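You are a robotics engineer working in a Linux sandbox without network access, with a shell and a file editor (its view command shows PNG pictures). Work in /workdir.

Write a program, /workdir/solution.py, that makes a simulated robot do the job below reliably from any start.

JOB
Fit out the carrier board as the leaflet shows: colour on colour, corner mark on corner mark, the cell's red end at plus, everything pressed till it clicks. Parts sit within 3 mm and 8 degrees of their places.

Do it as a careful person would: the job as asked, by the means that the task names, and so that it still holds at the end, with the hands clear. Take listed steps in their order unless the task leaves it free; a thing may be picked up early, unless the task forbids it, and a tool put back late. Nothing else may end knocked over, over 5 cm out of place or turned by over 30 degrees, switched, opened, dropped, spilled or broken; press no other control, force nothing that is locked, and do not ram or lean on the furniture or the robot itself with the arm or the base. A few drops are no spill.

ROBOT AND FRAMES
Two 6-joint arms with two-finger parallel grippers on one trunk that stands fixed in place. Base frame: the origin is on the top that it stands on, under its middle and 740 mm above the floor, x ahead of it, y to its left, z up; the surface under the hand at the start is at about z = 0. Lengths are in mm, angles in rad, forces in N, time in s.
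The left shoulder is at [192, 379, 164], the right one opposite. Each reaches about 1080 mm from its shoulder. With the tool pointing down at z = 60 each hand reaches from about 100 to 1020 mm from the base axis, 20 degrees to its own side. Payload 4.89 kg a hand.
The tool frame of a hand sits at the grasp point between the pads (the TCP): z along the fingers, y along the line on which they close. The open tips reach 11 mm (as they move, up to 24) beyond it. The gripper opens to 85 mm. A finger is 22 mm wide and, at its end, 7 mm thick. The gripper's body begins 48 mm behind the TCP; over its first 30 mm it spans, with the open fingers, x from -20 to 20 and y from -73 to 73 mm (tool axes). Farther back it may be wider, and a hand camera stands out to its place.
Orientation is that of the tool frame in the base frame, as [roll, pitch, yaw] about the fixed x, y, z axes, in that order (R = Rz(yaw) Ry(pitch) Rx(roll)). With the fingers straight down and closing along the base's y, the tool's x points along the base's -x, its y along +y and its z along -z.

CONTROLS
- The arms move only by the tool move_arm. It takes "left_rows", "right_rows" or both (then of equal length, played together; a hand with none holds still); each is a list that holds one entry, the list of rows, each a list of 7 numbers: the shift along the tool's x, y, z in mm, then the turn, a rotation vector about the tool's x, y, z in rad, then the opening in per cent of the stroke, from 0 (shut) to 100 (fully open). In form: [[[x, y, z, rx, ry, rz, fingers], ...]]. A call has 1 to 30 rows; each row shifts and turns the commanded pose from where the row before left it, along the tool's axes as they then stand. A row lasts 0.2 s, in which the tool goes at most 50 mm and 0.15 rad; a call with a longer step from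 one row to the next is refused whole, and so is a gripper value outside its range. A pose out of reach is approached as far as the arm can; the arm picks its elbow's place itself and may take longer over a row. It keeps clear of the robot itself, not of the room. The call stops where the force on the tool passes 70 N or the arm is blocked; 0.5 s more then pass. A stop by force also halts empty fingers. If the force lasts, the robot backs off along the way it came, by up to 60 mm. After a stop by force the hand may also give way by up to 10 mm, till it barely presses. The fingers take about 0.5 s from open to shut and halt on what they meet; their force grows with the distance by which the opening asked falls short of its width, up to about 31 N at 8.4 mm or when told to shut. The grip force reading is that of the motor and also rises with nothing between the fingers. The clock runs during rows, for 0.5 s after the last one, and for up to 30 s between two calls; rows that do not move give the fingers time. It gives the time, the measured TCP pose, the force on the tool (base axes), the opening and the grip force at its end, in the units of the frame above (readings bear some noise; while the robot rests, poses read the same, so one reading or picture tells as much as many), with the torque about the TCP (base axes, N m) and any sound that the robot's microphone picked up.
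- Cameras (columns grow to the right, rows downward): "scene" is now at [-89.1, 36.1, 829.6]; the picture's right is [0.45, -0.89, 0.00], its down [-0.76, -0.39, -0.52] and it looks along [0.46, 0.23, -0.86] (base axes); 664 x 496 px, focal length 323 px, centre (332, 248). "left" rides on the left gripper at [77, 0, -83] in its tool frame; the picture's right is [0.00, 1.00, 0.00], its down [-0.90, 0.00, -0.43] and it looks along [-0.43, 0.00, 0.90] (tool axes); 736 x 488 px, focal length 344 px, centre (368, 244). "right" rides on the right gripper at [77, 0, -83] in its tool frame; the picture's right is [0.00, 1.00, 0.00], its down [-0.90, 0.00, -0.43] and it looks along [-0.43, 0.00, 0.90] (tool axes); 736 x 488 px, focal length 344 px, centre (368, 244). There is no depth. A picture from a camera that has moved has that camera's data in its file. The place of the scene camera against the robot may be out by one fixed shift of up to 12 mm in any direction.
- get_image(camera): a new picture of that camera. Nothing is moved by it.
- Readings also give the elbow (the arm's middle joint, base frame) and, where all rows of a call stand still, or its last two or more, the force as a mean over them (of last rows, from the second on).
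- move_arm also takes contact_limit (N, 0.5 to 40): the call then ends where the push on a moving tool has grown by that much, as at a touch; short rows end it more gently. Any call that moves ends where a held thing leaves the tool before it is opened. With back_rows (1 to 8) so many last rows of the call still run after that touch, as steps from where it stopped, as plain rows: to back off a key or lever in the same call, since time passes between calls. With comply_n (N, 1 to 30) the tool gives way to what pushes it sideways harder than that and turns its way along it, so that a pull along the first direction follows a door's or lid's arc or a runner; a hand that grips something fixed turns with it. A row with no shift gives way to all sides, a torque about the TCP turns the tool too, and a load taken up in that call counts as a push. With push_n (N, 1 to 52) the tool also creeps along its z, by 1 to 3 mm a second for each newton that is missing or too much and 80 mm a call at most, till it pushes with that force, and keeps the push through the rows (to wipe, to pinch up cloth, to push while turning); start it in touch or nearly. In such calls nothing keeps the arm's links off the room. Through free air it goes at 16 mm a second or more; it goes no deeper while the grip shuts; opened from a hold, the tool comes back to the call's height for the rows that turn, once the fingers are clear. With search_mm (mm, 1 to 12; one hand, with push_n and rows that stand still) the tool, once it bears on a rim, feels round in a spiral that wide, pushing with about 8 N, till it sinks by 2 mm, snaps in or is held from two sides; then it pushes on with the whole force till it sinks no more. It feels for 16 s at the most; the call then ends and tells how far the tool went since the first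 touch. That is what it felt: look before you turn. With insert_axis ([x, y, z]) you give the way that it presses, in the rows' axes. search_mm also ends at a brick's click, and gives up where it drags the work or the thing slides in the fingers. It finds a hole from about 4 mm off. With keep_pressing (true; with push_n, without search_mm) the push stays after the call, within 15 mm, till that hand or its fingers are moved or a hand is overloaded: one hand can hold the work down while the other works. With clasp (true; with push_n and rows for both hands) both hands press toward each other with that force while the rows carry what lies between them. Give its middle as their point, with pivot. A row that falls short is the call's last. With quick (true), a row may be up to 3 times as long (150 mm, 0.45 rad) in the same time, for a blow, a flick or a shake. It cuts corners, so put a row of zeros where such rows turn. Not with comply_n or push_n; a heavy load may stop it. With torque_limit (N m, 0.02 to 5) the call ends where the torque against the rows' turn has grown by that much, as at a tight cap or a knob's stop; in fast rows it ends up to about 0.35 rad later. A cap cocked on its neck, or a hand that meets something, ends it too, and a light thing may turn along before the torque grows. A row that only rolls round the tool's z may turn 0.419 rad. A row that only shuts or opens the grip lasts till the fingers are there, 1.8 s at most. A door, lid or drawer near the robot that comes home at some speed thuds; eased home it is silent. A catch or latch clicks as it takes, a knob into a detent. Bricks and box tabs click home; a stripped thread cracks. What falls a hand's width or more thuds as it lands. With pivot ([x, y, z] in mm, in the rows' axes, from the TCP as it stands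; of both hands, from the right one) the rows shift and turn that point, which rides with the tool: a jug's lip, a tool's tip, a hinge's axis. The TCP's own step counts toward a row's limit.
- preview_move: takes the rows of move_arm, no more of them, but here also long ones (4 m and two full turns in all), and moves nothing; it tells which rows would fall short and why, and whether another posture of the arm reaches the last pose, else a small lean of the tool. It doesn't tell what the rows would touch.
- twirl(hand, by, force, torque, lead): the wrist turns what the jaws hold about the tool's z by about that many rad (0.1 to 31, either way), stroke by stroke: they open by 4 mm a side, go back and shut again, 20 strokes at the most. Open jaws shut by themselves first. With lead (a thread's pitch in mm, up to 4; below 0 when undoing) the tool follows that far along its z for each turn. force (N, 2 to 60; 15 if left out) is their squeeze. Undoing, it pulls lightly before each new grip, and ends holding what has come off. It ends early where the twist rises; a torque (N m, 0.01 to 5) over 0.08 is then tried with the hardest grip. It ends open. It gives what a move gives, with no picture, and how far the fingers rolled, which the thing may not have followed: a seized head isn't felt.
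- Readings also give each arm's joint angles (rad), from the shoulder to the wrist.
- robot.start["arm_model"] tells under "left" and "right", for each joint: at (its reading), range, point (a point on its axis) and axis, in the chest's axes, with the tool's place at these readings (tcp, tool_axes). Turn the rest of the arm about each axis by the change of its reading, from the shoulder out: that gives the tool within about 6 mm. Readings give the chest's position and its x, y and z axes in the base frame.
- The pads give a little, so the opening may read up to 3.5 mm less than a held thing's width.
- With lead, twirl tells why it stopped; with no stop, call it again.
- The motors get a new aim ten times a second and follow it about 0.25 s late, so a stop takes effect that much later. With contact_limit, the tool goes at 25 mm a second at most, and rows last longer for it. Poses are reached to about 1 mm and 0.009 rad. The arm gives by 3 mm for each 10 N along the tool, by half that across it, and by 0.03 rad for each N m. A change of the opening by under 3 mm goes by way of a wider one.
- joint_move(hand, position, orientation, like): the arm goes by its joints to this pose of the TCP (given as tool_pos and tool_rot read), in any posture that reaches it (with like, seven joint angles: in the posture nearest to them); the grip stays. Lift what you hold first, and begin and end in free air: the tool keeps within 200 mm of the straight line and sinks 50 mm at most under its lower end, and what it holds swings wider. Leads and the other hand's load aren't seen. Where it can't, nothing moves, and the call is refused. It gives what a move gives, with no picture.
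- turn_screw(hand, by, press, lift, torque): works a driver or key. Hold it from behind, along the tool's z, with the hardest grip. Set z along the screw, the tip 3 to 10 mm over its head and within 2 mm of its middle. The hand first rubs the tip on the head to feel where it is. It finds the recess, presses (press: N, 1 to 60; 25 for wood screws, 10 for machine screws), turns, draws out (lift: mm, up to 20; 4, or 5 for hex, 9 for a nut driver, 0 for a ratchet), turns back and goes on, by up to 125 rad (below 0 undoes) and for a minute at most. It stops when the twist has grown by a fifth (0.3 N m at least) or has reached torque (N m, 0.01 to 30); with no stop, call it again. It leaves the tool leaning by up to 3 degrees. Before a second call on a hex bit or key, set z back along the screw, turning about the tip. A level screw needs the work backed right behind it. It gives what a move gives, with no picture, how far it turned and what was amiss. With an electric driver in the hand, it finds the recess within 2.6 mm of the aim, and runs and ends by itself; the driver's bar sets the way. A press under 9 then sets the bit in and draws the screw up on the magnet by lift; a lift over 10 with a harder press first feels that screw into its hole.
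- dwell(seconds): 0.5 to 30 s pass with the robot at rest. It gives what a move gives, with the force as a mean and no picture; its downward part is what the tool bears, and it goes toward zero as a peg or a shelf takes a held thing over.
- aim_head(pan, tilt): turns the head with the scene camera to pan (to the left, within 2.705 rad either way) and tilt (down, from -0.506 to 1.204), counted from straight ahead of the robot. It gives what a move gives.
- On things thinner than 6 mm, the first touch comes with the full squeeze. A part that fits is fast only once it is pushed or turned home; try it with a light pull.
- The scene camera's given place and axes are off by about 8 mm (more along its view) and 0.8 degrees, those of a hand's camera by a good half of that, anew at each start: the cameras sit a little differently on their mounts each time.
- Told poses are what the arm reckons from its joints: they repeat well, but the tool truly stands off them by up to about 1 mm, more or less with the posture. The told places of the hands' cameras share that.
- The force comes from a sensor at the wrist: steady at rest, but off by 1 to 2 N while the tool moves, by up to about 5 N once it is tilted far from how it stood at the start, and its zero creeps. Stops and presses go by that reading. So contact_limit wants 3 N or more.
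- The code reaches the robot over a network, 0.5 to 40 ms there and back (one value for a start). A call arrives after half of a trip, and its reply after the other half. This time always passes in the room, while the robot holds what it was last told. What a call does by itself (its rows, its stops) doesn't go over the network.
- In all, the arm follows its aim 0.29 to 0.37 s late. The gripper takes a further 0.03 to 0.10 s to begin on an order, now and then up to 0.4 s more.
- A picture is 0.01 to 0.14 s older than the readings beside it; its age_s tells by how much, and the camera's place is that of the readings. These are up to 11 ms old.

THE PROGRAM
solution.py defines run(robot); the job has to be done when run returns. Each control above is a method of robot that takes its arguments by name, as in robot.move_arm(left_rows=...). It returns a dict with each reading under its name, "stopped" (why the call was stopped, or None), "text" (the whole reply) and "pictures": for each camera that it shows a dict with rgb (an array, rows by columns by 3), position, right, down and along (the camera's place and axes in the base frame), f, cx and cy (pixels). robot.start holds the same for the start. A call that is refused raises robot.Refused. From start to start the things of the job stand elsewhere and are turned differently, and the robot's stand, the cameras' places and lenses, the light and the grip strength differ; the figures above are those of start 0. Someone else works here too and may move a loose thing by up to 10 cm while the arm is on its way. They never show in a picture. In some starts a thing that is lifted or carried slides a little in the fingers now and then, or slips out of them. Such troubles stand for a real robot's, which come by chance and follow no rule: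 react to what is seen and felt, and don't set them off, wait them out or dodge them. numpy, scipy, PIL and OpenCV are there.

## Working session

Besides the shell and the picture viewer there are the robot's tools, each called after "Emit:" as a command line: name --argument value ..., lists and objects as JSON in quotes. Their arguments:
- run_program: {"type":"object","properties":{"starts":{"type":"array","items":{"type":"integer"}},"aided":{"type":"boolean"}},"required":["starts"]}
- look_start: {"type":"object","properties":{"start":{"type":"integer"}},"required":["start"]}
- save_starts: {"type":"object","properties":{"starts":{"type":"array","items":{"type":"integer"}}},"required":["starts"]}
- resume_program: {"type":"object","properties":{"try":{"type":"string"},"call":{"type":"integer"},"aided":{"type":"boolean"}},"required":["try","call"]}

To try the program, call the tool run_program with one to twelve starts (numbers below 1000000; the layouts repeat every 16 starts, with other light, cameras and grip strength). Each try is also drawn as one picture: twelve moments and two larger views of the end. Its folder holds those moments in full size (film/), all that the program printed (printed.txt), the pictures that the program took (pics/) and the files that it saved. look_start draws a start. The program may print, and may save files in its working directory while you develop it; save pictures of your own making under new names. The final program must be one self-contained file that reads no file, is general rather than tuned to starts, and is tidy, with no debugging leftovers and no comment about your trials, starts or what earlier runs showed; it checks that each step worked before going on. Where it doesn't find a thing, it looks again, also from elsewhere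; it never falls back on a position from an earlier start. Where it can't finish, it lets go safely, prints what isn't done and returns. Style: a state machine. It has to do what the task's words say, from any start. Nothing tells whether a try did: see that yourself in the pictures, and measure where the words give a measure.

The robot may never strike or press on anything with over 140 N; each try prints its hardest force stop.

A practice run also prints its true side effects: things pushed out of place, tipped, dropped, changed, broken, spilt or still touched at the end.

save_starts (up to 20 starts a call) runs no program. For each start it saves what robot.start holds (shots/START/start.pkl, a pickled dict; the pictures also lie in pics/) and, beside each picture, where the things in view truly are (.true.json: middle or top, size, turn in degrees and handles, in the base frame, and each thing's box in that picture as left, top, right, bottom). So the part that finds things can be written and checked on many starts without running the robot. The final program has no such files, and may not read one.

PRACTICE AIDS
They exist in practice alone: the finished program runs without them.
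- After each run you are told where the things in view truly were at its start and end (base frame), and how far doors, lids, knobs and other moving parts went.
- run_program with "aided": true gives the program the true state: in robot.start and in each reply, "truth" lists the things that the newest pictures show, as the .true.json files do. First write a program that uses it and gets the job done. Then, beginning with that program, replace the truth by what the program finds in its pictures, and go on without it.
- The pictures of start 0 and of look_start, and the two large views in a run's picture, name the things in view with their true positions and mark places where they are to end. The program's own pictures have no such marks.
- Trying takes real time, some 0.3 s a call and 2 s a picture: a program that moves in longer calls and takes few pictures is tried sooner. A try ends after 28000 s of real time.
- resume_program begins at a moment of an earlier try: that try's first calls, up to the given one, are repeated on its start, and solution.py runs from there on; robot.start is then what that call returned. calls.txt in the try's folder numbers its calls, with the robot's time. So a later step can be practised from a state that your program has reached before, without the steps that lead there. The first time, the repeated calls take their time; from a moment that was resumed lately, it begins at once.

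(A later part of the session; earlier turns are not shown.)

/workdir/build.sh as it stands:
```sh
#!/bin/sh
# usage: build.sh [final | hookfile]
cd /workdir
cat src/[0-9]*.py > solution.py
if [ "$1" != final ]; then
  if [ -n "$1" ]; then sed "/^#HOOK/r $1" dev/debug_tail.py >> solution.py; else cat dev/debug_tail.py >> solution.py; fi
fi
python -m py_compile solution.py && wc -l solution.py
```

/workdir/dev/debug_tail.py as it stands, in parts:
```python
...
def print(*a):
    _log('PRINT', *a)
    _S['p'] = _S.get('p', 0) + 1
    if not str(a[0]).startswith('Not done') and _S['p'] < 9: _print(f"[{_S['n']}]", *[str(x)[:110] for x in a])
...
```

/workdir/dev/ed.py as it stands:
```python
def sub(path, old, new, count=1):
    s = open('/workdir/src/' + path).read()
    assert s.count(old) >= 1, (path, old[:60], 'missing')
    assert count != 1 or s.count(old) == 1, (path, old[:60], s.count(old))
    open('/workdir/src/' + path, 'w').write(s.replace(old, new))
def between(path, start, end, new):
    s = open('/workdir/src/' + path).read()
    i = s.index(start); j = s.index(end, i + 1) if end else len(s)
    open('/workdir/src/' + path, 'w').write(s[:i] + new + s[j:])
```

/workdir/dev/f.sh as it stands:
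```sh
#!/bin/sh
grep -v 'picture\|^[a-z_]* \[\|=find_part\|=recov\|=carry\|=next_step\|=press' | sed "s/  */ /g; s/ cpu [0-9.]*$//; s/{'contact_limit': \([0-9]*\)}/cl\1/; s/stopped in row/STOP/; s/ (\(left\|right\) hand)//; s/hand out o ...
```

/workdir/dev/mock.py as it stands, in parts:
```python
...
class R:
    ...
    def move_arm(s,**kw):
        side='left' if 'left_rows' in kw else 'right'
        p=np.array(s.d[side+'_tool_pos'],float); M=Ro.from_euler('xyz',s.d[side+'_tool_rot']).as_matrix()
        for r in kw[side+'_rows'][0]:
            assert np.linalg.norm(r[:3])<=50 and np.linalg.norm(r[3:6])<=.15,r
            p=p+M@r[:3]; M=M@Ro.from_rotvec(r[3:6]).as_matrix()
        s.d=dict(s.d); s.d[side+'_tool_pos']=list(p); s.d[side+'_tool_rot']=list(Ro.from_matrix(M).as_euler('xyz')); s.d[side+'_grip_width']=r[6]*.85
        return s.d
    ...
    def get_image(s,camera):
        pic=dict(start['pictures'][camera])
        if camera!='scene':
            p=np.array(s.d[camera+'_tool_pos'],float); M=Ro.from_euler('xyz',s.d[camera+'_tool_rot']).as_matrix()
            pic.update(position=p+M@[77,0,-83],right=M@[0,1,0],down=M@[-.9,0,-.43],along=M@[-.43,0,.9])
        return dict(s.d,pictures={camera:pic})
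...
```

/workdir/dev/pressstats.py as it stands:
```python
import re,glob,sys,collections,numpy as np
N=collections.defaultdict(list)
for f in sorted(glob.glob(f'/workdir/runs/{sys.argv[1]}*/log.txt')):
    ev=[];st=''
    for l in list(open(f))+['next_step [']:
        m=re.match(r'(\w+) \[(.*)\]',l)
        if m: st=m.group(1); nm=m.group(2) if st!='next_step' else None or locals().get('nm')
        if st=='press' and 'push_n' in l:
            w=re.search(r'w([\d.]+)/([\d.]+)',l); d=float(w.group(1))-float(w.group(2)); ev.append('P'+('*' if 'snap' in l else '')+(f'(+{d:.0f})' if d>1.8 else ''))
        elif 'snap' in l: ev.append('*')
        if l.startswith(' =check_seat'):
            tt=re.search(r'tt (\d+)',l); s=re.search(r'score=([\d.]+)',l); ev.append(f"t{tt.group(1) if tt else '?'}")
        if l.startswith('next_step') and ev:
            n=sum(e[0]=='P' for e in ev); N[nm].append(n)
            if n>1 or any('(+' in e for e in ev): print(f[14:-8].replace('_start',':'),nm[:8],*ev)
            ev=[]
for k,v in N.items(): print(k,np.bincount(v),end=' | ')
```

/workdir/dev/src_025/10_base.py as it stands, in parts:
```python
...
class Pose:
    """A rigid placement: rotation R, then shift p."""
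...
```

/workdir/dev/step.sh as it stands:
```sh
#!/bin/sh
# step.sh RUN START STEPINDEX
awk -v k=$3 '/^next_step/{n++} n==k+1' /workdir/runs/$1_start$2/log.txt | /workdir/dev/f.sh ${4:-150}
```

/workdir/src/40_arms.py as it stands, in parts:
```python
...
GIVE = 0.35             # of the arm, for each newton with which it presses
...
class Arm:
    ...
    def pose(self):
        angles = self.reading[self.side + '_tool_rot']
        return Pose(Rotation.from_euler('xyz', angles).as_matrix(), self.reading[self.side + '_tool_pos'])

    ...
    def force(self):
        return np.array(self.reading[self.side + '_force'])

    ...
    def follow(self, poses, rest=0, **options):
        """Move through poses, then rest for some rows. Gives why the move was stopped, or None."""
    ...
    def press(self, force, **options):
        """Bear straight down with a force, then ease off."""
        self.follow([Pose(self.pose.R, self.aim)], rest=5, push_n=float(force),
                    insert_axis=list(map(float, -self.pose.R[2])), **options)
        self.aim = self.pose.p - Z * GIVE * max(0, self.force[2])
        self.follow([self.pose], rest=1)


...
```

```bash
cd /workdir/dev; for s in 66 67 77; do echo "# $s"; ./f.sh 140 < ../runs/029_start$s/log.txt | grep -B9 'PRINT pick' | grep -v '^ [0-9]* [lr] n[0-9][0-9] \[[^S]*$' ; done
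```

```text
# 66
 =inspect display:0.79<[163.1 141.9 -0.4] y30.4 t0.0> ERR [ 1.1 -0.1 -0.4] yaw 0.4 tt 0
 =choose_grasp right direct cost 0.8 w46 open 54 lean 0 [ 0. 0. -5.] <[12. 52. 0.4] y-0.0 t0.0>
 53 r n5 [163.8 142.7 70.3] F [ 0.1 -0.3 0.1] w54.1/54.0 g0 
 55 r n3 [163.5 141.8 48.1] F [-0.5 -0.7 0.7] w54.1/54.0 g0 
 56 r n9 [163.9 142. 25.5] F [-0.4 -0.6 0.3] w54.1/54.0 g0 cl5
 57 r n3 [163.9 142. 25.5] F [-0.2 -0.6 0.2] w41.3/41.0 g0 
 58 r n3 [163.9 142. 25.4] F [-0.2 -0.4 0.5] w54.1/54.0 g0 
 =pick score=0.87 short=0.88 within=5.99 <[163.1 141.7 -0.4] y30.2 t0.0> ERR [ 1.1 -0.3 -0.5] yaw 0.2 tt 0
PRINT pick: the fingers closed to 41.3 mm on a part of 46 mm
# 67
 404 l n6 [438.4 210.2 90.1] F [0.6 0.1 0.2] w49.9/50.0 g0 
 =inspect terminal block:0.72<[497.9 227.7 3.7] y-115.3 t0.0> ERR [ 0.9 -0.3 -0.3] yaw -0.3 tt 0
 =choose_grasp left direct cost 0.4 w21 open 29 lean 0 [ 0. 0. -1.5] <[-114. -62. 0.6] y-180.0 t0.0>
 409 l n4 [497.8 227.3 63.2] F [0.5 0.3 0. ] w29.3/29.0 g0 
 411 l n3 [498.3 227.4 40.5] F [0.6 0.5 0.3] w16.1/16.0 g0 
 412 l n3 [498.3 227.4 40.5] F [0.1 0.1 0.4] w29.3/29.0 g0 
 =pick score=0.86 short=0.64 within=7.48 <[498.1 227.5 3.7] y-114.9 t0.0> ERR [ 1.1 -0.5 -0.3] yaw 0.1 tt 0
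PRINT pick: the fingers closed to 16.1 mm on a part of 21 mm
# 77
 =check_seat score=0.95 <[244.9 20.2 18. ] y-175.9 t0.6> ERR [-1.1 0.2 -0.1] yaw -0.9 tt 0
 =inspect buzzer:0.69<[528. 217.4 -0.4] y-125.9 t0.0> ERR [-1. 0.4 -0.4] yaw 0.1 tt 0
 =choose_grasp left direct cost 2.6 w22 open 30 lean 0 [ 0. 0. -5.] <[116. -6. 0.4] y-0.0 t0.0>
 208 l n3 [528. 217.5 49.6] F [ 0. -0.3 0.7] w30.1/30.0 g0 
 209 l n9 [527.9 217.4 35.2] F [1.3 0.1 0.6] w30.1/30.0 g0 cl5 STOP 8: touch
 =pick score=0.74 short=6.92 within=7.78 <[528. 217.4 -0.5] y-126.2 t0.0> ERR [-1. 0.4 -0.5] yaw -0.2 tt 0
PRINT pick: the fingers did not get down beside the part
--
 212 l n4 [510.5 158.3 85.4] F [ 0.1 -0.3 -0.6] w30.1/30.0 g0 
 =inspect buzzer:0.71<[528.1 217.4 -0.5] y-126.0 t0.0> ERR [-0.9 0.4 -0.5] yaw 0.0 tt 0
 =choose_grasp left direct cost 6.2 w22 open 30 lean 12 [ 0. -0. -3.2] <[116. -6. 0.4] y-0.0 t0.0>
 221 l n3 [524. 220.7 51.7] F [ 0.4 0.3 -0.3] w30.1/30.0 g0 
 222 l n9 [524.6 220.5 36.8] F [-0.3 -0.7 0.4] w30.1/30.0 g0 cl5 STOP 8: touch
 =pick score=0.81 short=7.26 within=0 <[528. 217.5 -0.5] y-126.3 t0.0> ERR [-1. 0.5 -0.5] yaw -0.3 tt 0
PRINT pick: the fingers did not get down beside the part
```

```bash
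cd /workdir/dev; cat hook_comply.py; cat hook_sub.py; sed -n '/^STEPS/,/^]/p' ../src/20_shapes.py | cut -c1-150 | head -30; ./step.sh 029 66 2 | tail -18; ./step.sh 029 67 6 | tail -26;
```

```text
_init = Job.__init__
def _i(self, r):
    _init(self, r)
    if r.start['truth'][0]['centre'][0] > 350: EXTRA['comply_n'] = 2
Job.__init__ = _i
_init = Job.__init__
def _i(self, r):
    _init(self, r); self.waiting = [STEPS[i] for i in (0, 3, 4, 5, 6, 7, 8)]
    if r.start['truth'][0]['centre'][0] > 350: EXTRA['comply_n'] = 2
Job.__init__ = _i
STEPS = [(DISPLAY, 12, 52), (PROCESSOR, -52, 50), (RADIO, -106, 52),
         (PULSE, 116, 52), (MOTION, 70, 52),
         (BUZZER, 116, -6), (MOTOR, 74, -6), (CLOCK, 30, -6), (CHARGER, -106, -6),
         (TERMINAL, -114, -62), (TERMINAL, -76, -62),
         (KNOB, -32, -62), (KNOB, 6, -62),
         (cap('green'), 120, -62), (cap('blue'), 94, -62), (cap('yellow'), 68, -62), (cap('red'), 42, -62),
         (CELL, -38, -6)]


def socket(kind, x, y):
    """What the bare board has at a part's place."""
    paint = kind.shape.prisms[0].paint
    width, length, _ = kind.shape.high - kind.shape.low
    if kind is TERMINAL:
        return [box(x, y, 23.5, 12.5, 0, 8, 'green'), box(x, y, 19.5, 8.5, 8, 8.05, 'black')]
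    if kind is KNOB:
        return [box(x, y, 12.5, 12.5, 0, 6.3, 'silver'), drum(x, y, 5, 6.3, 18.5, 'silver')]
    if kind is CELL:
        clips = [box(x + dx, y + dy, 7, 2.4, 4, 14.3, 'black') for dx in (-18.5, 18.5) for dy in (-8.6, 8.6)]
        return [box(x, y, 58, 20, 0, 4, 'black'), box(x - 28.2, y, 3, 19, 0, 16, 'black'),
                box(x + 28.2, y, 3, 19, 0, 16, 'red'), *clips]
    if kind.shape.axis is not None:
        return [drum(x, y, 22.6, 0, 0.02, 'white'), drum(x, y, 20.2, 0, 0.04, paint),
                box(x, y, 12, 12, 0, 3.5, 'black'), drum(x, y, 5.2, 3.5, 9, 'white')]
    length = np.ptp(kind.shape.prisms[0].top[:, 1])
    return [box(x, y, width + 6.4, length + 6.4, 0, 0.02, 'white'), box(x, y, width + 4, length + 4, 0, 0.04, paint),
            corner_mark(x - width / 2 - 6.2, y + length / 2 + 6.2, 9.2, 0, 'white'),
            box(x + 3 - width / 2, y, 8, length, 0, 7.5, 'black'),
            box(x - 3 + width / 2, y, 8, length - 5, 0, 7.5, 'black')]

 159 l n6 [446.4 31.9 96.8] F [ 0.9 0.4 -0.5] w30.1/30.0 g0 
 =insert short=0.84
 =check_seat score=0.68 <[445.8 31.1 25. ] y-97.7 t9.8> ERR [-1.1 -0. -0.7] yaw 0.3 tt 7
 162 l n26 [448. 30.7 70.9] F [ 1. 0.6 -0.1] w15.2/14.5 g0 
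 163 l n9 [446. 31.1 58.8] F [1.9 0.9 3.4] w15.2/14.5 g1 cl12
 164 l n6 [445.6 30.6 50.9] F [-1. -1.1 24.7] w19.5/14.5 g21 {'push_n': 28.0} heard: snap
 165 l n2 [445.6 30.2 52. ] F [ 3.2 -6.2 3.8] w18.4/14.5 g13 
 166 l n3 [445.5 30.1 52. ] F [ 0.9 0.6 -0.1] w22.7/22.4 g0 
 167 l n2 [444.7 31.3 66.1] F [ 0.9 0.6 -0.5] w22.7/22.4 g0 
 168 l n5 [444.5 31.8 98.6] F [0.6 0.3 0. ] w50.9/50.0 g0 
 =check_seat score=0.93 <[444.4 30.9 18.6] y-98.1 t8.7> ERR [-1.4 -0.1 -1.2] yaw -0.1 tt 10
 171 l n6 [444.6 31.7 61.5] F [0.9 0.5 0.2] w14.7/14.5 g0 
 172 l n6 [444.8 31.7 55.1] F [0. 1.2 4.1] w14.4/14.5 g0 cl12
 173 l n6 [444.8 30.5 51.5] F [-0.5 0.9 26.5] w15.2/14.5 g1 {'push_n': 28.0}
 174 l n2 [444.5 31. 51.9] F [ 4.2 -0.9 5.2] w14.4/14.5 g0 
 175 l n2 [443. 32.2 65.5] F [ 1.3 0.5 -0.3] w14.7/14.5 g0 
 176 l n5 [444.9 31. 98.8] F [ 1.2 0.2 -0.5] w49.6/50.0 g0 
 =check_seat score=0.97 <[444.7 31.5 17.2] y-97.8 t0.9> ERR [-1.2 0.4 -1.1] yaw 0.2 tt 0
 291 l n6 [256. 491.6 99.5] F [ 0.1 0.1 -0.5] w34.3/34.0 g0 
 =insert short=1.18
 =check_seat score=0.68 <[253.8 489.4 24.4] y-143.3 t28.7> ERR [ 0.8 -0.1 1. ] yaw -0.3 tt 29
 294 l n19 [248.9 494.5 75.1] F [0.5 0.2 0.1] w13.2/13.0 g0 
 295 l n12 [252.4 490.6 61.2] F [-2.1 -0.6 6.5] w13.2/13.0 g0 cl12
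 296 l n6 [253. 488.6 54.2] F [-0.3 -3.7 22.5] w16.7/13.0 g16 {'push_n': 28.0} heard: snap
 297 l n2 [252.4 488.4 55.2] F [ 5.3 -3.7 0.2] w16.1/13.0 g9 
 298 l n3 [252.4 488.3 55.2] F [ 0.5 -0.2 0.5] w20.5/20.1 g0 
 299 l n2 [251.6 488.8 71.7] F [0.8 0.5 0. ] w20.5/20.1 g0 
 300 l n5 [251.3 491.5 100.6] F [0.6 0.2 0.1] w50.4/50.0 g0 
 =check_seat score=0.88 <[252.9 490.2 18.5] y-143.1 t6.3> ERR [ 0.5 0.7 -0.7] yaw -0.1 tt 6
 303 l n6 [253. 491.9 64.8] F [0.8 0.4 0.6] w13.2/13.0 g0 
 304 l n6 [253.9 491.1 56.8] F [-0.6 1.9 3.4] w13.2/13.0 g0 cl12
 305 l n6 [254. 491.3 54.2] F [-0.1 0.4 25.1] w13.6/13.0 g4 {'push_n': 28.0}
 306 l n2 [254.1 491.5 56.1] F [6.9 5.7 1.3] w14.7/13.0 g5 STOP 2: the held thing left the tool
 307 l n2 [251.6 489.1 65. ] F [0.6 0.5 0.6] w12.8/13.0 g0 STOP 2: the held thing left the tool
 308 l n1 [254.6 492.3 72.3] F [ 0.2 -0.2 0.2] w12.8/13.0 g0 
 309 l n5 [252.6 490.4 100.3] F [0.7 0.4 0. ] w49.9/50.0 g0 
 =check_seat score=0.82 <[253.6 490.3 19.9] y-143.8 t10.1> ERR [0.6 0.7 0. ] yaw 0.2 tt 11
 312 l n6 [252.3 491. 64.4] F [0.8 0.5 0.4] w12.8/13.0 g0 
 313 l n5 [252.6 490.9 58.8] F [-0.9 0.3 6.1] w12.8/13.0 g0 cl12
 314 l n6 [253.4 491.9 54.5] F [ 0. -0.3 26. ] w13.2/13.0 g2 {'push_n': 28.0}
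 315 l n2 [251.6 490.8 55.1] F [0.1 1. 0.6] w12.8/13.0 g0 
 316 l n2 [251.7 490.8 71.3] F [0.4 0.6 0.2] w12.8/13.0 g0 
 317 l n5 [253.7 490.9 100.8] F [ 0.3 0.8 -0.1] w49.9/50.0 g0 
 =check_seat score=0.85 <[253.2 490.1 17.6] y-144.0 t1.2> ERR [ 0.2 0.3 -0.7] yaw 0.0 tt 0
```

```bash
cd /workdir; sed -n '303,308p' runs/029_start67/calls.txt | cut -c1-200; cat > solution.py <<'E'
import numpy as np
from scipy.spatial.transform import Rotation
def run(robot):
    d = robot.start
    side = min(('left', 'right'), key=lambda s: d[s + '_tool_pos'][2])
    R = Rotation.from_euler('xyz', d[side + '_tool_rot']).as_matrix()
    def show(tag, d): print(tag, d[side + '_tool_pos'], d[side + '_force'], d[side + '_grip_width'], d['stopped'])
    def go(rows, **kw):
        d = robot.move_arm(**{side + '_rows': [[[*map(float, np.array(r) @ R), 0, 0, 0, 13 / .85] for r in rows]]}, **kw); show(kw.get('push_n'), d)
    show('start', d)
    go([(0, 0, 0)] * 6, push_n=2, comply_n=1.5, insert_axis=list(map(float, -R[2])))
    go([(0, 0, 2), (0, 0, 0)])
    go([(0, 0, 8), (0, 0, 8)])
    go([(0, 0, 15), (0, 0, 15), (0, 0, 0)])
    d = robot.get_image(camera=side)
    print([(t['name'][:8], t['tilt']) for t in d['truth'] if 'module' in t['name']])
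E
```

```text
303 604.4 s move_arm
304 606.2 s move_arm
305 608.1 s move_arm
306 609.2 s move_arm
307 610.3 s move_arm
308 611.1 s move_arm
```

Emit:
resume_program --try "029_start67" --call 305 --aided true

```text
start 67: the program ran to its end; ended at 613 s after 5 calls; force stops 0; side effects: none; picture: runs/030_start67/film.png
truly, at the start (base frame, mm): green carrier board middle [316.0, 529.0, 18.0], turned -144.0 degrees; teal radio module middle [230.0, 798.0, 10.0], turned -11.0 degrees; black processor module middle [274.0, 739.0, 11.0], turned 102.0 degrees; blue display module middle [390.0, 815.0, 11.0], turned 150.0 degrees; purple motion sensor module middle [99.0, 816.0, 6.0], turned 151.0 degrees; red pulse sensor module middle [461.0, 872.0, 10.0], turned 84.0 degrees; white charging module middle [333.0, 1036.0, 7.0], turned -37.0 degrees; yellow clock module middle [484.0, 944.0, 10.0], turned 89.0 degrees; orange vibration module middle [408.0, 1008.0, 7.0], turned -79.0 degrees; grey buzzer module middle [325.0, 883.0, 14.0], turned 30.0 degrees; green terminal block middle [497.0, 228.0, 14.0], turned -115.0 degrees; green terminal block middle [520.0, 281.0, 10.0], turned 97.0 degrees; knurled silver knob middle [123.0, 172.0, 8.0], turned -141.0 degrees; knurled silver knob middle [346.0, 145.0, 12.0], turned 165.0 degrees; red button cap middle [534.0, 403.0, 5.0], turned 17.0 degrees; blue button cap middle [490.0, 162.0, 9.0], turned -73.0 degrees
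truly, at the end (base frame, mm): green carrier board middle [316.0, 529.0, 18.0], turned -144.0 degrees; black processor module middle [387.0, 520.0, 25.0], turned -144.0 degrees; blue display module middle [337.0, 480.0, 25.0], turned -143.0 degrees; purple motion sensor module middle [290.0, 446.0, 24.0], turned -144.0 degrees; red pulse sensor module middle [253.0, 419.0, 25.0], turned -144.0 degrees; white charging module middle [333.0, 1036.0, 7.0], turned -37.0 degrees; orange vibration module middle [253.0, 490.0, 25.0], turned -143.0 degrees; grey buzzer module middle [219.0, 465.0, 29.0], turned -143.0 degrees; green terminal block middle [497.0, 228.0, 14.0], turned -115.0 degrees; green terminal block middle [520.0, 281.0, 10.0], turned 97.0 degrees; knurled silver knob middle [123.0, 172.0, 8.0], turned -141.0 degrees; knurled silver knob middle [346.0, 145.0, 12.0], turned 165.0 degrees; green button cap middle [242.0, 78.0, 5.0], turned 132.0 degrees; blue lithium cell middle [392.0, 325.0, 11.0], turned 40.0 degrees; knob tray middle [370.0, 230.0, 6.0], turned -90.0 degrees; module tray middle [370.0, 830.0, 6.0], turned -90.0 degrees
start [253.9, 491.3, 54.5] [-0.1, 0.4, 25.1] 13.6 None
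2 [253.1, 491.4, 55.4] [-1.4, -2.0, 4.5] 12.3 stopped in row 6 (left hand): the held thing left the tool; the commanded pose is now the measured one
None [253.4, 491.6, 57.7] [0.3, 0.3, 0.7] 13.2 None
None [253.4, 491.4, 73.3] [0.5, 0.5, -0.4] 13.2 None
None [253.7, 491.9, 103.2] [0.9, 0.3, -0.3] 13.2 None
[('teal rad', 0), ('black pr', 0), ('blue dis', 0), ('purple m', 0), ('red puls', 0), ('white ch', 0), ('orange v', 0), ('grey buz', 1)]
```

```bash
cd /workdir/dev; python - <<'E'
from ed import *
between('40_arms.py', "    def press(self, force", "\n\nclass Workspace", '''    def press(self, force, **options):
        """Bear straight down with a force; then ease off, giving way sideways as the arm unbends."""
        for push, manner in ((force, options), (2, {'comply_n': 1.5})):
            self.follow([Pose(self.pose.R, self.aim)], rest=5, push_n=float(push),
                        insert_axis=list(map(float, -self.pose.R[2])), **manner)
        self.aim = self.pose.p - Z * GIVE * max(0, self.force[2])
''')
E
cd ..; ./build.sh
```

```text
2188 solution.py
```

Emit:
run_program --starts '[65,67,68,69,71,72,73,74]' --aided true

```text
start 65: the program ran to its end; ended at 969 s after 583 calls; force stops 0; side effects: none; picture: runs/031_start65/film.png
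truly, at the start (base frame, mm): green carrier board middle [382.0, -59.0, 18.0], turned -89.0 degrees; teal radio module middle [575.0, 209.0, 7.0], turned -133.0 degrees; black processor module middle [221.0, 81.0, 7.0], turned -75.0 degrees; blue display module middle [372.0, 422.0, 7.0], turned -111.0 degrees; purple motion sensor module middle [303.0, 300.0, 10.0], turned -124.0 degrees; red pulse sensor module middle [516.0, -64.0, 6.0], turned 74.0 degrees; white charging module middle [202.0, 10.0, 7.0], turned -62.0 degrees; yellow clock module middle [155.0, 210.0, 7.0], turned 116.0 degrees; orange vibration module middle [205.0, 287.0, 7.0], turned 75.0 degrees; grey buzzer module middle [333.0, 145.0, 14.0], turned 36.0 degrees; green terminal block middle [348.0, -312.0, 14.0], turned 15.0 degrees; knurled silver knob middle [322.0, -468.0, 12.0], turned 122.0 degrees; knurled silver knob middle [429.0, -363.0, 12.0], turned 142.0 degrees; yellow button cap middle [483.0, -341.0, 9.0], turned 23.0 degrees; blue button cap middle [514.0, -205.0, 5.0], turned 163.0 degrees; blue lithium cell middle [555.0, -329.0, 7.0], turned 85.0 degrees
truly, at the end (base frame, mm): green carrier board middle [382.0, -59.0, 18.0], turned -89.0 degrees; teal radio module middle [433.0, 48.0, 25.0], turned -89.0 degrees; black processor module middle [432.0, -6.0, 25.0], turned -89.0 degrees; blue display module middle [435.0, -70.0, 25.0], turned -89.0 degrees; purple motion sensor module middle [435.0, -128.0, 24.0], turned -89.0 degrees; red pulse sensor module middle [436.0, -174.0, 25.0], turned -89.0 degrees; white charging module middle [374.0, 47.0, 25.0], turned -89.0 degrees; yellow clock module middle [377.0, -89.0, 25.0], turned -89.0 degrees; orange vibration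 module middle [378.0, -133.0, 25.0], turned -89.0 degrees; grey buzzer module middle [378.0, -175.0, 28.0], turned -90.0 degrees; green terminal block middle [319.0, 16.0, 29.0], turned 91.0 degrees; green terminal block middle [318.0, 54.0, 29.0], turned -89.0 degrees; knurled silver knob middle [320.0, -28.0, 33.0], turned -159.0 degrees; knurled silver knob middle [320.0, -66.0, 33.0], turned -175.0 degrees; red button cap middle [321.0, -102.0, 28.0], turned -17.0 degrees; yellow button cap middle [321.0, -128.0, 28.0], turned 69.0 degrees
fitted 18 calls 583 sim 968.9 real 948 cpu 145

start 67: the program ran to its end; ended at 1072 s after 620 calls; force stops 0; side effects: none; picture: runs/031_start67/film.png
truly, at the start (base frame, mm): green carrier board middle [316.0, 529.0, 18.0], turned -144.0 degrees; teal radio module middle [230.0, 798.0, 10.0], turned -11.0 degrees; black processor module middle [274.0, 739.0, 11.0], turned 102.0 degrees; blue display module middle [390.0, 815.0, 11.0], turned 150.0 degrees; purple motion sensor module middle [99.0, 816.0, 6.0], turned 151.0 degrees; red pulse sensor module middle [461.0, 872.0, 10.0], turned 84.0 degrees; white charging module middle [333.0, 1036.0, 7.0], turned -37.0 degrees; yellow clock module middle [484.0, 944.0, 10.0], turned 89.0 degrees; orange vibration module middle [408.0, 1008.0, 7.0], turned -79.0 degrees; grey buzzer module middle [325.0, 883.0, 14.0], turned 30.0 degrees; green terminal block middle [497.0, 228.0, 14.0], turned -115.0 degrees; green terminal block middle [520.0, 281.0, 10.0], turned 97.0 degrees; knurled silver knob middle [123.0, 172.0, 8.0], turned -141.0 degrees; knurled silver knob middle [346.0, 145.0, 12.0], turned 165.0 degrees; red button cap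 middle [534.0, 403.0, 5.0], turned 17.0 degrees; blue button cap middle [490.0, 162.0, 9.0], turned -73.0 degrees
truly, at the end (base frame, mm): green carrier board middle [316.0, 529.0, 18.0], turned -144.0 degrees; teal radio module middle [432.0, 550.0, 25.0], turned -145.0 degrees; black processor module middle [387.0, 520.0, 25.0], turned -144.0 degrees; blue display module middle [337.0, 480.0, 25.0], turned -143.0 degrees; purple motion sensor module middle [290.0, 446.0, 24.0], turned -144.0 degrees; white charging module middle [398.0, 596.0, 25.0], turned -144.0 degrees; yellow clock module middle [288.0, 516.0, 25.0], turned -144.0 degrees; orange vibration module middle [253.0, 490.0, 25.0], turned -144.0 degrees; grey buzzer module middle [219.0, 465.0, 28.0], turned -144.0 degrees; green terminal block middle [371.0, 646.0, 29.0], turned 37.0 degrees; green terminal block middle [340.0, 624.0, 29.0], turned -144.0 degrees; knurled silver knob middle [274.0, 575.0, 33.0], turned -35.0 degrees; knurled silver knob middle [305.0, 598.0, 33.0], turned -114.0 degrees; red button cap middle [245.0, 554.0, 28.0], turned -156.0 degrees; yellow button cap middle [224.0, 538.0, 28.0], turned 76.0 degrees; blue button cap middle [203.0, 523.0, 28.0], turned -68.0 degrees
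fitted 18 calls 620 sim 1072.0 real 973 cpu 148

start 68: the program ran to its end; ended at 1451 s after 889 calls; force stops 0; side effects: none; picture: runs/031_start68/film.png
truly, at the start (base frame, mm): green carrier board middle [380.0, 27.0, 18.0], turned -94.0 degrees; teal radio module middle [525.0, 201.0, 7.0], turned 150.0 degrees; black processor module middle [305.0, 297.0, 11.0], turned -147.0 degrees; blue display module middle [170.0, 151.0, 7.0], turned 74.0 degrees; purple motion sensor module middle [413.0, 425.0, 10.0], turned 114.0 degrees; red pulse sensor module middle [556.0, 347.0, 6.0], turned 9.0 degrees; white charging module middle [482.0, 271.0, 11.0], turned 149.0 degrees; yellow clock module middle [646.0, 357.0, 7.0], turned 19.0 degrees; orange vibration module middle [212.0, 247.0, 7.0], turned -113.0 degrees; grey buzzer module middle [232.0, 197.0, 10.0], turned 11.0 degrees; green terminal block middle [167.0, -159.0, 10.0], turned 48.0 degrees; green terminal block middle [212.0, -83.0, 10.0], turned -112.0 degrees; knurled silver knob middle [178.0, -6.0, 8.0], turned 141.0 degrees; blue button cap middle [510.0, 96.0, 5.0], turned -13.0 degrees; blue lithium cell middle [423.0, -188.0, 11.0], turned 103.0 degrees; test board leaflet middle [663.0, 9.0, 133.0], turned -91.0 degrees
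truly, at the end (base frame, mm): green carrier board middle [380.0, 27.0, 18.0], turned -94.0 degrees; teal radio module middle [439.0, 129.0, 25.0], turned -94.0 degrees; black processor module middle [433.0, 75.0, 25.0], turned -93.0 degrees; blue display module middle [431.0, 11.0, 25.0], turned -94.0 degrees; purple motion sensor module middle [428.0, -46.0, 24.0], turned -93.0 degrees; red pulse sensor module middle [425.0, -92.0, 25.0], turned -93.0 degrees; white charging module middle [381.0, 133.0, 26.0], turned -93.0 degrees; yellow clock module middle [372.0, -3.0, 25.0], turned -93.0 degrees; orange vibration module middle [370.0, -47.0, 25.0], turned -93.0 degrees; grey buzzer module middle [367.0, -89.0, 28.0], turned -94.0 degrees; green terminal block middle [323.0, 106.0, 29.0], turned 87.0 degrees; green terminal block middle [325.0, 144.0, 29.0], turned -93.0 degrees; knurled silver knob middle [318.0, 24.0, 33.0], turned 143.0 degrees; knurled silver knob middle [320.0, 62.0, 33.0], turned 160.0 degrees; blue lithium cell middle [376.0, 65.0, 29.0], turned -93.0 degrees; module tray middle [370.0, 330.0, 6.0], turned -90.0 degrees
[524] pick: the fingers did not get down beside the part
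[536] pick: the fingers did not get down beside the part
[551] pick: the fingers did not get down beside the part
[563] pick: the fingers did not get down beside the part
[578] pick: the fingers did not get down beside the part
[593] pick: the fingers did not get down beside the part
[608] pick: the fingers did not get down beside the part
[624] pick: the fingers did not get down beside the part
fitted 17 calls 889 sim 1450.9 real 1301 cpu 283

start 69: the program ran to its end; ended at 1075 s after 601 calls; force stops 0; side effects: none; picture: runs/031_start69/film.png
truly, at the start (base frame, mm): green carrier board middle [369.0, -57.0, 18.0], turned -93.0 degrees; teal radio module middle [574.0, 153.0, 7.0], turned 60.0 degrees; black processor module middle [268.0, 268.0, 11.0], turned -15.0 degrees; blue display module middle [300.0, 417.0, 7.0], turned -37.0 degrees; purple motion sensor module middle [457.0, 269.0, 10.0], turned -97.0 degrees; red pulse sensor module middle [463.0, 387.0, 6.0], turned -146.0 degrees; white charging module middle [201.0, 0.0, 7.0], turned -27.0 degrees; yellow clock module middle [559.0, 369.0, 7.0], turned 89.0 degrees; orange vibration module middle [224.0, 364.0, 8.0], turned 67.0 degrees; grey buzzer module middle [391.0, 290.0, 14.0], turned -49.0 degrees; green terminal block middle [461.0, -317.0, 14.0], turned -101.0 degrees; green terminal block middle [374.0, -382.0, 14.0], turned 61.0 degrees; knurled silver knob middle [181.0, -346.0, 8.0], turned 130.0 degrees; knurled silver knob middle [499.0, -97.0, 8.0], turned -171.0 degrees; red button cap middle [377.0, -524.0, 5.0], turned -54.0 degrees; blue lithium cell middle [477.0, -455.0, 11.0], turned -170.0 degrees
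truly, at the end (base frame, mm): green carrier board middle [369.0, -57.0, 18.0], turned -93.0 degrees; teal radio module middle [427.0, 46.0, 25.0], turned -93.0 degrees; black processor module middle [422.0, -8.0, 25.0], turned -93.0 degrees; blue display module middle [421.0, -72.0, 25.0], turned -93.0 degrees; purple motion sensor module middle [417.0, -130.0, 24.0], turned -94.0 degrees; red pulse sensor module middle [415.0, -176.0, 25.0], turned -93.0 degrees; white charging module middle [370.0, 49.0, 25.0], turned -93.0 degrees; yellow clock module middle [362.0, -87.0, 25.0], turned -93.0 degrees; orange vibration module middle [359.0, -131.0, 25.0], turned -93.0 degrees; grey buzzer module middle [357.0, -173.0, 28.0], turned -92.0 degrees; green terminal block middle [312.0, 22.0, 29.0], turned -94.0 degrees; green terminal block middle [314.0, 60.0, 29.0], turned 87.0 degrees; knurled silver knob middle [307.0, -60.0, 33.0], turned 148.0 degrees; knurled silver knob middle [309.0, -22.0, 33.0], turned -152.0 degrees; blue button cap middle [302.0, -148.0, 28.0], turned 95.0 degrees; green button cap middle [301.0, -174.0, 28.0], turned 121.0 degrees
fitted 18 calls 601 sim 1075.4 real 997 cpu 176

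start 71: the program ran to its end; ended at 1044 s after 634 calls; force stops 0; side effects: none; picture: runs/031_start71/film.png
truly, at the start (base frame, mm): green carrier board middle [300.0, 87.0, 18.0], turned 178.0 degrees; blue display module middle [327.0, 322.0, 11.0], turned -14.0 degrees; purple motion sensor module middle [448.0, 331.0, 10.0], turned -38.0 degrees; white charging module middle [306.0, 392.0, 11.0], turned -112.0 degrees; yellow clock module middle [568.0, 350.0, 7.0], turned -4.0 degrees; orange vibration module middle [413.0, 215.0, 11.0], turned 90.0 degrees; grey buzzer module middle [519.0, 200.0, 10.0], turned -47.0 degrees; green terminal block middle [244.0, -176.0, 14.0], turned 148.0 degrees; green terminal block middle [489.0, -106.0, 10.0], turned -34.0 degrees; knurled silver knob middle [178.0, -70.0, 8.0], turned -12.0 degrees; knurled silver knob middle [444.0, -348.0, 12.0], turned 33.0 degrees; blue lithium cell middle [448.0, -221.0, 11.0], turned 11.0 degrees; test board leaflet middle [653.0, 34.0, 133.0], turned -88.0 degrees; door lever middle [822.0, 861.0, 281.0], turned to -0.0 degrees (shut 0.0, open 40.0); knob tray middle [370.0, -270.0, 6.0], turned -90.0 degrees; module tray middle [370.0, 330.0, 6.0], turned -90.0 degrees
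truly, at the end (base frame, mm): green carrier board middle [300.0, 87.0, 18.0], turned 178.0 degrees; teal radio module middle [404.0, 31.0, 25.0], turned 178.0 degrees; black processor module middle [350.0, 35.0, 25.0], turned 177.0 degrees; blue display module middle [286.0, 35.0, 25.0], turned 178.0 degrees; purple motion sensor module middle [228.0, 38.0, 24.0], turned 177.0 degrees; red pulse sensor module middle [182.0, 40.0, 25.0], turned 178.0 degrees; white charging module middle [406.0, 89.0, 25.0], turned 177.0 degrees; yellow clock module middle [270.0, 94.0, 25.0], turned 177.0 degrees; orange vibration module middle [226.0, 96.0, 26.0], turned 180.0 degrees; grey buzzer module middle [184.0, 97.0, 28.0], turned 179.0 degrees; green terminal block middle [416.0, 145.0, 29.0], turned 178.0 degrees; green terminal block middle [378.0, 146.0, 29.0], turned -2.0 degrees; knurled silver knob middle [334.0, 148.0, 33.0], turned 27.0 degrees; knurled silver knob middle [296.0, 149.0, 33.0], turned 91.0 degrees; red button cap middle [260.0, 151.0, 28.0], turned -105.0 degrees; blue lithium cell middle [338.0, 92.0, 29.0], turned 177.0 degrees
truly, parts that move: door lever turns from 0 (shut) to 40 (open) degrees: -0 at the start, -0 to -0 on the way, -0 at the end
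[214] pick: the fingers closed to 19.2 mm on a part of 24 mm
fitted 18 calls 634 sim 1043.7 real 966 cpu 147

start 72: the program ran to its end; ended at 932 s after 567 calls; force stops 0; side effects: none; picture: runs/031_start72/film.png
truly, at the start (base frame, mm): green carrier board middle [381.0, -57.0, 18.0], turned -93.0 degrees; teal radio module middle [324.0, 286.0, 11.0], turned 66.0 degrees; black processor module middle [462.0, 233.0, 11.0], turned 48.0 degrees; blue display module middle [657.0, 283.0, 7.0], turned 9.0 degrees; purple motion sensor module middle [167.0, 35.0, 6.0], turned 29.0 degrees; red pulse sensor module middle [311.0, 423.0, 6.0], turned 79.0 degrees; white charging module middle [220.0, 109.0, 9.0], turned -59.0 degrees; yellow clock module middle [233.0, 311.0, 10.0], turned 163.0 degrees; orange vibration module middle [568.0, 269.0, 7.0], turned 25.0 degrees; grey buzzer module middle [485.0, 331.0, 14.0], turned -58.0 degrees; green terminal block middle [526.0, -229.0, 10.0], turned 93.0 degrees; green terminal block middle [437.0, -238.0, 10.0], turned 152.0 degrees; knurled silver knob middle [294.0, -274.0, 12.0], turned 113.0 degrees; knurled silver knob middle [203.0, -529.0, 8.0], turned -126.0 degrees; blue lithium cell middle [468.0, -295.0, 11.0], turned 118.0 degrees; test board leaflet middle [657.0, -5.0, 133.0], turned -91.0 degrees
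truly, at the end (base frame, mm): green carrier board middle [381.0, -57.0, 18.0], turned -93.0 degrees; teal radio module middle [438.0, 47.0, 25.0], turned -93.0 degrees; black processor module middle [434.0, -7.0, 25.0], turned -93.0 degrees; blue display module middle [433.0, -71.0, 25.0], turned -92.0 degrees; purple motion sensor module middle [429.0, -129.0, 24.0], turned -93.0 degrees; red pulse sensor module middle [428.0, -175.0, 25.0], turned -93.0 degrees; white charging module middle [380.0, 49.0, 25.0], turned -93.0 degrees; yellow clock module middle [374.0, -87.0, 25.0], turned -94.0 degrees; orange vibration module middle [372.0, -131.0, 25.0], turned -92.0 degrees; grey buzzer module middle [370.0, -172.0, 28.0], turned -93.0 degrees; green terminal block middle [323.0, 22.0, 29.0], turned 87.0 degrees; green terminal block middle [325.0, 60.0, 29.0], turned -93.0 degrees; knurled silver knob middle [321.0, -22.0, 33.0], turned 152.0 degrees; knurled silver knob middle [319.0, -60.0, 33.0], turned -30.0 degrees; blue lithium cell middle [377.0, -19.0, 29.0], turned -92.0 degrees; knob tray middle [370.0, -370.0, 6.0], turned -90.0 degrees
fitted 18 calls 567 sim 931.6 real 880 cpu 133

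start 73: the program ran to its end; ended at 1132 s after 659 calls; force stops 0; side effects: none; picture: runs/031_start73/film.png
truly, at the start (base frame, mm): green carrier board middle [371.0, 132.0, 18.0], turned -89.0 degrees; teal radio module middle [428.0, 395.0, 11.0], turned 29.0 degrees; black processor module middle [346.0, 433.0, 11.0], turned -147.0 degrees; blue display module middle [198.0, 257.0, 7.0], turned 175.0 degrees; purple motion sensor module middle [321.0, 325.0, 10.0], turned 92.0 degrees; red pulse sensor module middle [452.0, 468.0, 10.0], turned -72.0 degrees; white charging module middle [350.0, 590.0, 7.0], turned -114.0 degrees; orange vibration module middle [524.0, 342.0, 9.0], turned -130.0 degrees; grey buzzer module middle [265.0, 419.0, 14.0], turned 106.0 degrees; green terminal block middle [516.0, 187.0, 10.0], turned -7.0 degrees; green terminal block middle [410.0, -232.0, 14.0], turned 138.0 degrees; knurled silver knob middle [253.0, -108.0, 12.0], turned 143.0 degrees; knurled silver knob middle [201.0, 22.0, 8.0], turned 113.0 degrees; red button cap middle [580.0, -138.0, 5.0], turned -33.0 degrees; blue button cap middle [360.0, -356.0, 5.0], turned 24.0 degrees; blue lithium cell middle [474.0, -208.0, 11.0], turned 92.0 degrees
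truly, at the end (base frame, mm): green carrier board middle [371.0, 132.0, 18.0], turned -89.0 degrees; teal radio module middle [422.0, 238.0, 25.0], turned -89.0 degrees; black processor module middle [420.0, 184.0, 25.0], turned -89.0 degrees; blue display module middle [423.0, 120.0, 25.0], turned -89.0 degrees; purple motion sensor module middle [424.0, 62.0, 24.0], turned -88.0 degrees; red pulse sensor module middle [425.0, 16.0, 25.0], turned -89.0 degrees; white charging module middle [364.0, 238.0, 25.0], turned -89.0 degrees; yellow clock module middle [366.0, 102.0, 25.0], turned -89.0 degrees; orange vibration module middle [366.0, 58.0, 27.0], turned -89.0 degrees; grey buzzer module middle [367.0, 16.0, 28.0], turned -90.0 degrees; green terminal block middle [308.0, 207.0, 29.0], turned -89.0 degrees; green terminal block middle [307.0, 245.0, 29.0], turned 91.0 degrees; knurled silver knob middle [309.0, 125.0, 33.0], turned 177.0 degrees; knurled silver knob middle [309.0, 163.0, 33.0], turned 149.0 degrees; red button cap middle [310.0, 89.0, 28.0], turned 9.0 degrees; yellow button cap middle [310.0, 63.0, 28.0], turned -51.0 degrees
[348] pick: the fingers closed to 16.0 mm on a part of 21 mm
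fitted 18 calls 659 sim 1132.1 real 1035 cpu 179

start 74: the program ran to its end; ended at 5806 s after 14103 calls; force stops 0; side effects: none; picture: runs/031_start74/film.png
truly, at the start (base frame, mm): green carrier board middle [377.0, -124.0, 18.0], turned -180.0 degrees; teal radio module middle [228.0, 27.0, 7.0], turned -74.0 degrees; black processor module middle [472.0, 310.0, 11.0], turned -170.0 degrees; blue display module middle [387.0, 20.0, 7.0], turned -22.0 degrees; purple motion sensor module middle [244.0, 329.0, 10.0], turned -95.0 degrees; red pulse sensor module middle [154.0, 171.0, 6.0], turned 122.0 degrees; white charging module middle [232.0, 90.0, 7.0], turned -22.0 degrees; yellow clock module middle [626.0, 251.0, 7.0], turned -102.0 degrees; orange vibration module middle [427.0, 178.0, 11.0], turned 29.0 degrees; grey buzzer module middle [294.0, 208.0, 14.0], turned 7.0 degrees; green terminal block middle [534.0, -280.0, 10.0], turned 87.0 degrees; green terminal block middle [390.0, -281.0, 14.0], turned 155.0 degrees; knurled silver knob middle [214.0, -298.0, 8.0], turned -176.0 degrees; knurled silver knob middle [270.0, -379.0, 12.0], turned 175.0 degrees; blue button cap middle [498.0, -358.0, 9.0], turned -114.0 degrees; blue lithium cell middle [601.0, -340.0, 7.0], turned 7.0 degrees
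truly, at the end (base frame, mm): green carrier board middle [376.0, -124.0, 18.0], turned -180.0 degrees; teal radio module middle [483.0, -175.0, 25.0], turned -179.0 degrees; black processor module middle [429.0, -174.0, 25.0], turned -179.0 degrees; blue display module middle [365.0, -176.0, 25.0], turned -180.0 degrees; purple motion sensor module middle [244.0, 329.0, 10.0], turned -95.0 degrees; red pulse sensor module middle [261.0, -176.0, 25.0], turned -180.0 degrees; white charging module middle [482.0, -117.0, 25.0], turned -179.0 degrees; yellow clock module middle [346.0, -118.0, 25.0], turned -180.0 degrees; orange vibration module middle [302.0, -119.0, 25.0], turned -179.0 degrees; grey buzzer module middle [260.0, -119.0, 28.0], turned -180.0 degrees; green terminal block middle [490.0, -61.0, 29.0], turned -179.0 degrees; green terminal block middle [452.0, -61.0, 29.0], turned 180.0 degrees; knurled silver knob middle [408.0, -62.0, 33.0], turned -151.0 degrees; knurled silver knob middle [370.0, -62.0, 33.0], turned -161.0 degrees; red button cap middle [334.0, -62.0, 28.0], turned -92.0 degrees; yellow button cap middle [164.0, -464.0, 5.0], turned 135.0 degrees
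[196] choose_grasp: the fingers cannot get at the motion sensor
[205] choose_grasp: the fingers cannot get at the motion sensor
[212] choose_grasp: the fingers cannot get at the motion sensor
[289] choose_grasp: the fingers cannot get at the motion sensor
[440] inspect: neither camera finds a place to look from
[632] The whole table has been searched for the motion sensor.
[638] choose_grasp: the fingers cannot get at the motion sensor
[645] choose_grasp: the fingers cannot get at the motion sensor
fitted 16 calls 14103 sim 5805.6 real 7300 cpu 2327
```

```bash
cd /workdir/dev; python pressstats.py 031; echo; grep '=map_table\|=learn_cam' ../runs/031_start{74,68}/log.txt | cut -c1-330; grep PRINT ../runs/031_start74/log.txt | sort | uniq -c | sort -rn | head -12; grep PRINT ../runs/031_start68/log.txt | sort | uniq -c | sort -rn | head; awk -v k=4 '/^next_step/{n++} n==k+1' ../runs/031_start74/log.txt | grep '=inspect\|picture' | head -3 | cut -c1-400;
```

```text
031:65 display t17 P* P t0
031:65 processo t6 P* P t0
031:65 radio t6 P* P t0
031:65 pulse se t18 P*(+2) P t0
031:65 motion s t32 P* P t0
031:65 buzzer t28 P* P t0
031:65 motor t7 P* P t0
031:65 clock t30 P* P t0
031:65 charger t24 P* P t0
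031:65 terminal t0 P* P t0
031:65 terminal t0 P* P t0
031:65 cell t? P* P t?
031:67 display t4 P*(+2) P t0
031:67 processo t14 P* P t0
031:67 radio t24 P* P t0
031:67 pulse se t10 P* P t0
031:67 motion s t16 P* P t0
031:67 buzzer t37 P(+2) P t22 P* P t2
031:67 motor t26 P* P t0
031:67 clock t42 P* P t0
031:67 charger t16 P* P t0
031:67 terminal t0 P* P t0
031:67 cell t? P* P t?
031:68 display t11 P* P t0
031:68 processo t18 P* P t0
031:68 radio t8 P* P t0
031:68 pulse se t10 P* P t0
031:68 motion s t14 P*(+3) P t0
031:68 buzzer t15 P* P t1
031:68 motor t21 P* P t0
031:68 clock t29 P* P t0
031:68 charger t28 P P* t0
031:68 terminal t0 P* P t0
031:68 cell t11 P* P t?
031:69 display t23 P* P t0
031:69 processo t18 P* P t0
031:69 radio t7 P* P t0
031:69 pulse se t28 P*(+2) P t0
031:69 motion s t25 P*(+4) P t0
031:69 buzzer t33 P* P t0
031:69 motor t30 P* P t0
031:69 clock t29 P* P t0
031:69 charger t25 P* P(+3) t0
031:69 terminal t0 P* P t0
031:69 terminal t0 P* P t0
031:69 cell t? P* P t?
031:71 display t11 P* P t0
031:71 processo t15 P* P t0 P P t0 P P t0
031:71 radio t27 P(+4) P(+4) t15 P*(+2) P t1
031:71 pulse se t13 P* P t0
031:71 motion s t38 P* P t0
031:71 buzzer t34 P* P t0
031:71 motor t28 P* P t0
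031:71 clock t26 P* P t0
031:71 charger t19 P* P t0
031:71 terminal t0 P* P t0
031:71 terminal t0 P* P t0
031:71 cell t7 P* P t?
031:72 display t21 P* P t0
031:72 processo t5 P* P t0
031:72 radio t11 P* P t0
031:72 pulse se t7 P* P t1
031:72 motion s t25 P* P t0
031:72 buzzer t29 P* P t0
031:72 motor t10 P* P t0
031:72 clock t35 P P* t0
031:72 charger t25 P* P t1
031:72 terminal t0 P* P t0
031:72 cell t0 P* P t?
031:73 display t21 P* P t0
031:73 processo t12 P* P t0
031:73 radio t10 P* P t0
031:73 pulse se t28 P P* t0
031:73 motion s t28 P* P t0
031:73 buzzer t29 P* P t0
031:73 motor t27 P P* t0
031:73 clock t22 P* P t0
031:73 charger t27 P P t3 P* P t0
031:73 terminal t0 P* P t0
031:73 terminal t0 P* P t0
031:73 yellow c t0 P* P t0
031:73 cell t? P* P t?
031:74 display t12 P* P t0
031:74 processo t8 P* P t0
031:74 radio t15 P* P t0
031:74 pulse se t16 P* P t0
031:74 buzzer t25 P* P t0
031:74 motor t19 P* P t0
031:74 clock t28 P* P t1
031:74 charger t25 P* P t0
031:74 terminal t0 P* P t0
031:74 terminal t0 P* P t0
031:74 cell t? P* P t?
display [0 0 8] | processor [0 0 7 0 0 0 1] | radio [0 0 7 0 1] | pulse sensor [0 0 8] | motion sensor [0 0 7] | buzzer [0 0 7 0 1] | motor [0 0 8] | clock [0 0 8] | charger [0 0 7 0 1] | terminal block [ 3  0 13] | knob [16] | green cap [8] | blue cap [8] | yellow cap [6 0 1] | red cap [7] | cell [0 0 8] | 
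../runs/031_start74/log.txt: =learn_cameras <[ 376.9 -123.8   18. ] y-179.7 t0.0> (array([-0.1,  0.6, -1.2]), array([ 7.3, -4.2,  6.6]), array([ 95.2,  97.3, 108.4], dtype=float32)) (array([-1.9,  0.8,  4.1]), array([ 1.9, -9.7,  4.5]), array([ 92. ,  97.3, 112.9], dtype=float32)) cpu 10.3
../runs/031_start74/log.txt: =map_table <[651.5  -9.5  -0.5] y-89.2 t0.0> <[369.5 230.5  -0.5] y-90.0 t0.0> <[ 368.8 -369.8   -0.5] y-90.0 t0.0> 
../runs/031_start68/log.txt: =learn_cameras <[379.9  26.5  18. ] y-93.4 t0.0> (array([-1.1, -2.5,  5.1]), array([ 3.7,  2.9, -6.9]), array([ 98.3, 100.6, 100.9], dtype=float32)) (array([-0.9,  2.4, -5.2]), array([1.7, 3.9, 1.8]), array([ 98.9,  99.7, 101.5], dtype=float32)) cpu 7.9
../runs/031_start68/log.txt: =map_table <[663.8  10.2  -0.5] y-90.9 t0.0> <[371.  329.4  -0.5] y-89.9 t0.0> <[ 370.7 -269.9   -0.5] y-89.9 t0.0> 
      8 PRINT pick: the left arm finds no clear way
      7 PRINT choose_grasp: the fingers cannot get at the motion sensor
      4 PRINT pick: the fingers did not get down beside the part
      3 PRINT inspect: neither camera finds a place to look from
      2 PRINT The whole table has been searched for the red cap.
      1 PRINT pick: the right arm finds no clear way
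      1 PRINT The yellow cap is given up.
      1 PRINT The whole table has been searched for the motion sensor.
      1 PRINT The motion sensor is given up.
      1 PRINT Not done: the yellow cap is not in its place.
      1 PRINT Not done: the motion sensor is not in its place.
     14 PRINT pick: the fingers did not get down beside the part
      1 PRINT The red cap is given up.
      1 PRINT Not done: the red cap is not in its place.
   188 picture right
   196 picture right
 =inspect motion sensor:0.68<[243.6 329.6   4. ] y-95.6 t0.0> ERR [-0.4  0.6 -0. ] yaw -0.6 tt 0  near [] cpu 26.9
```

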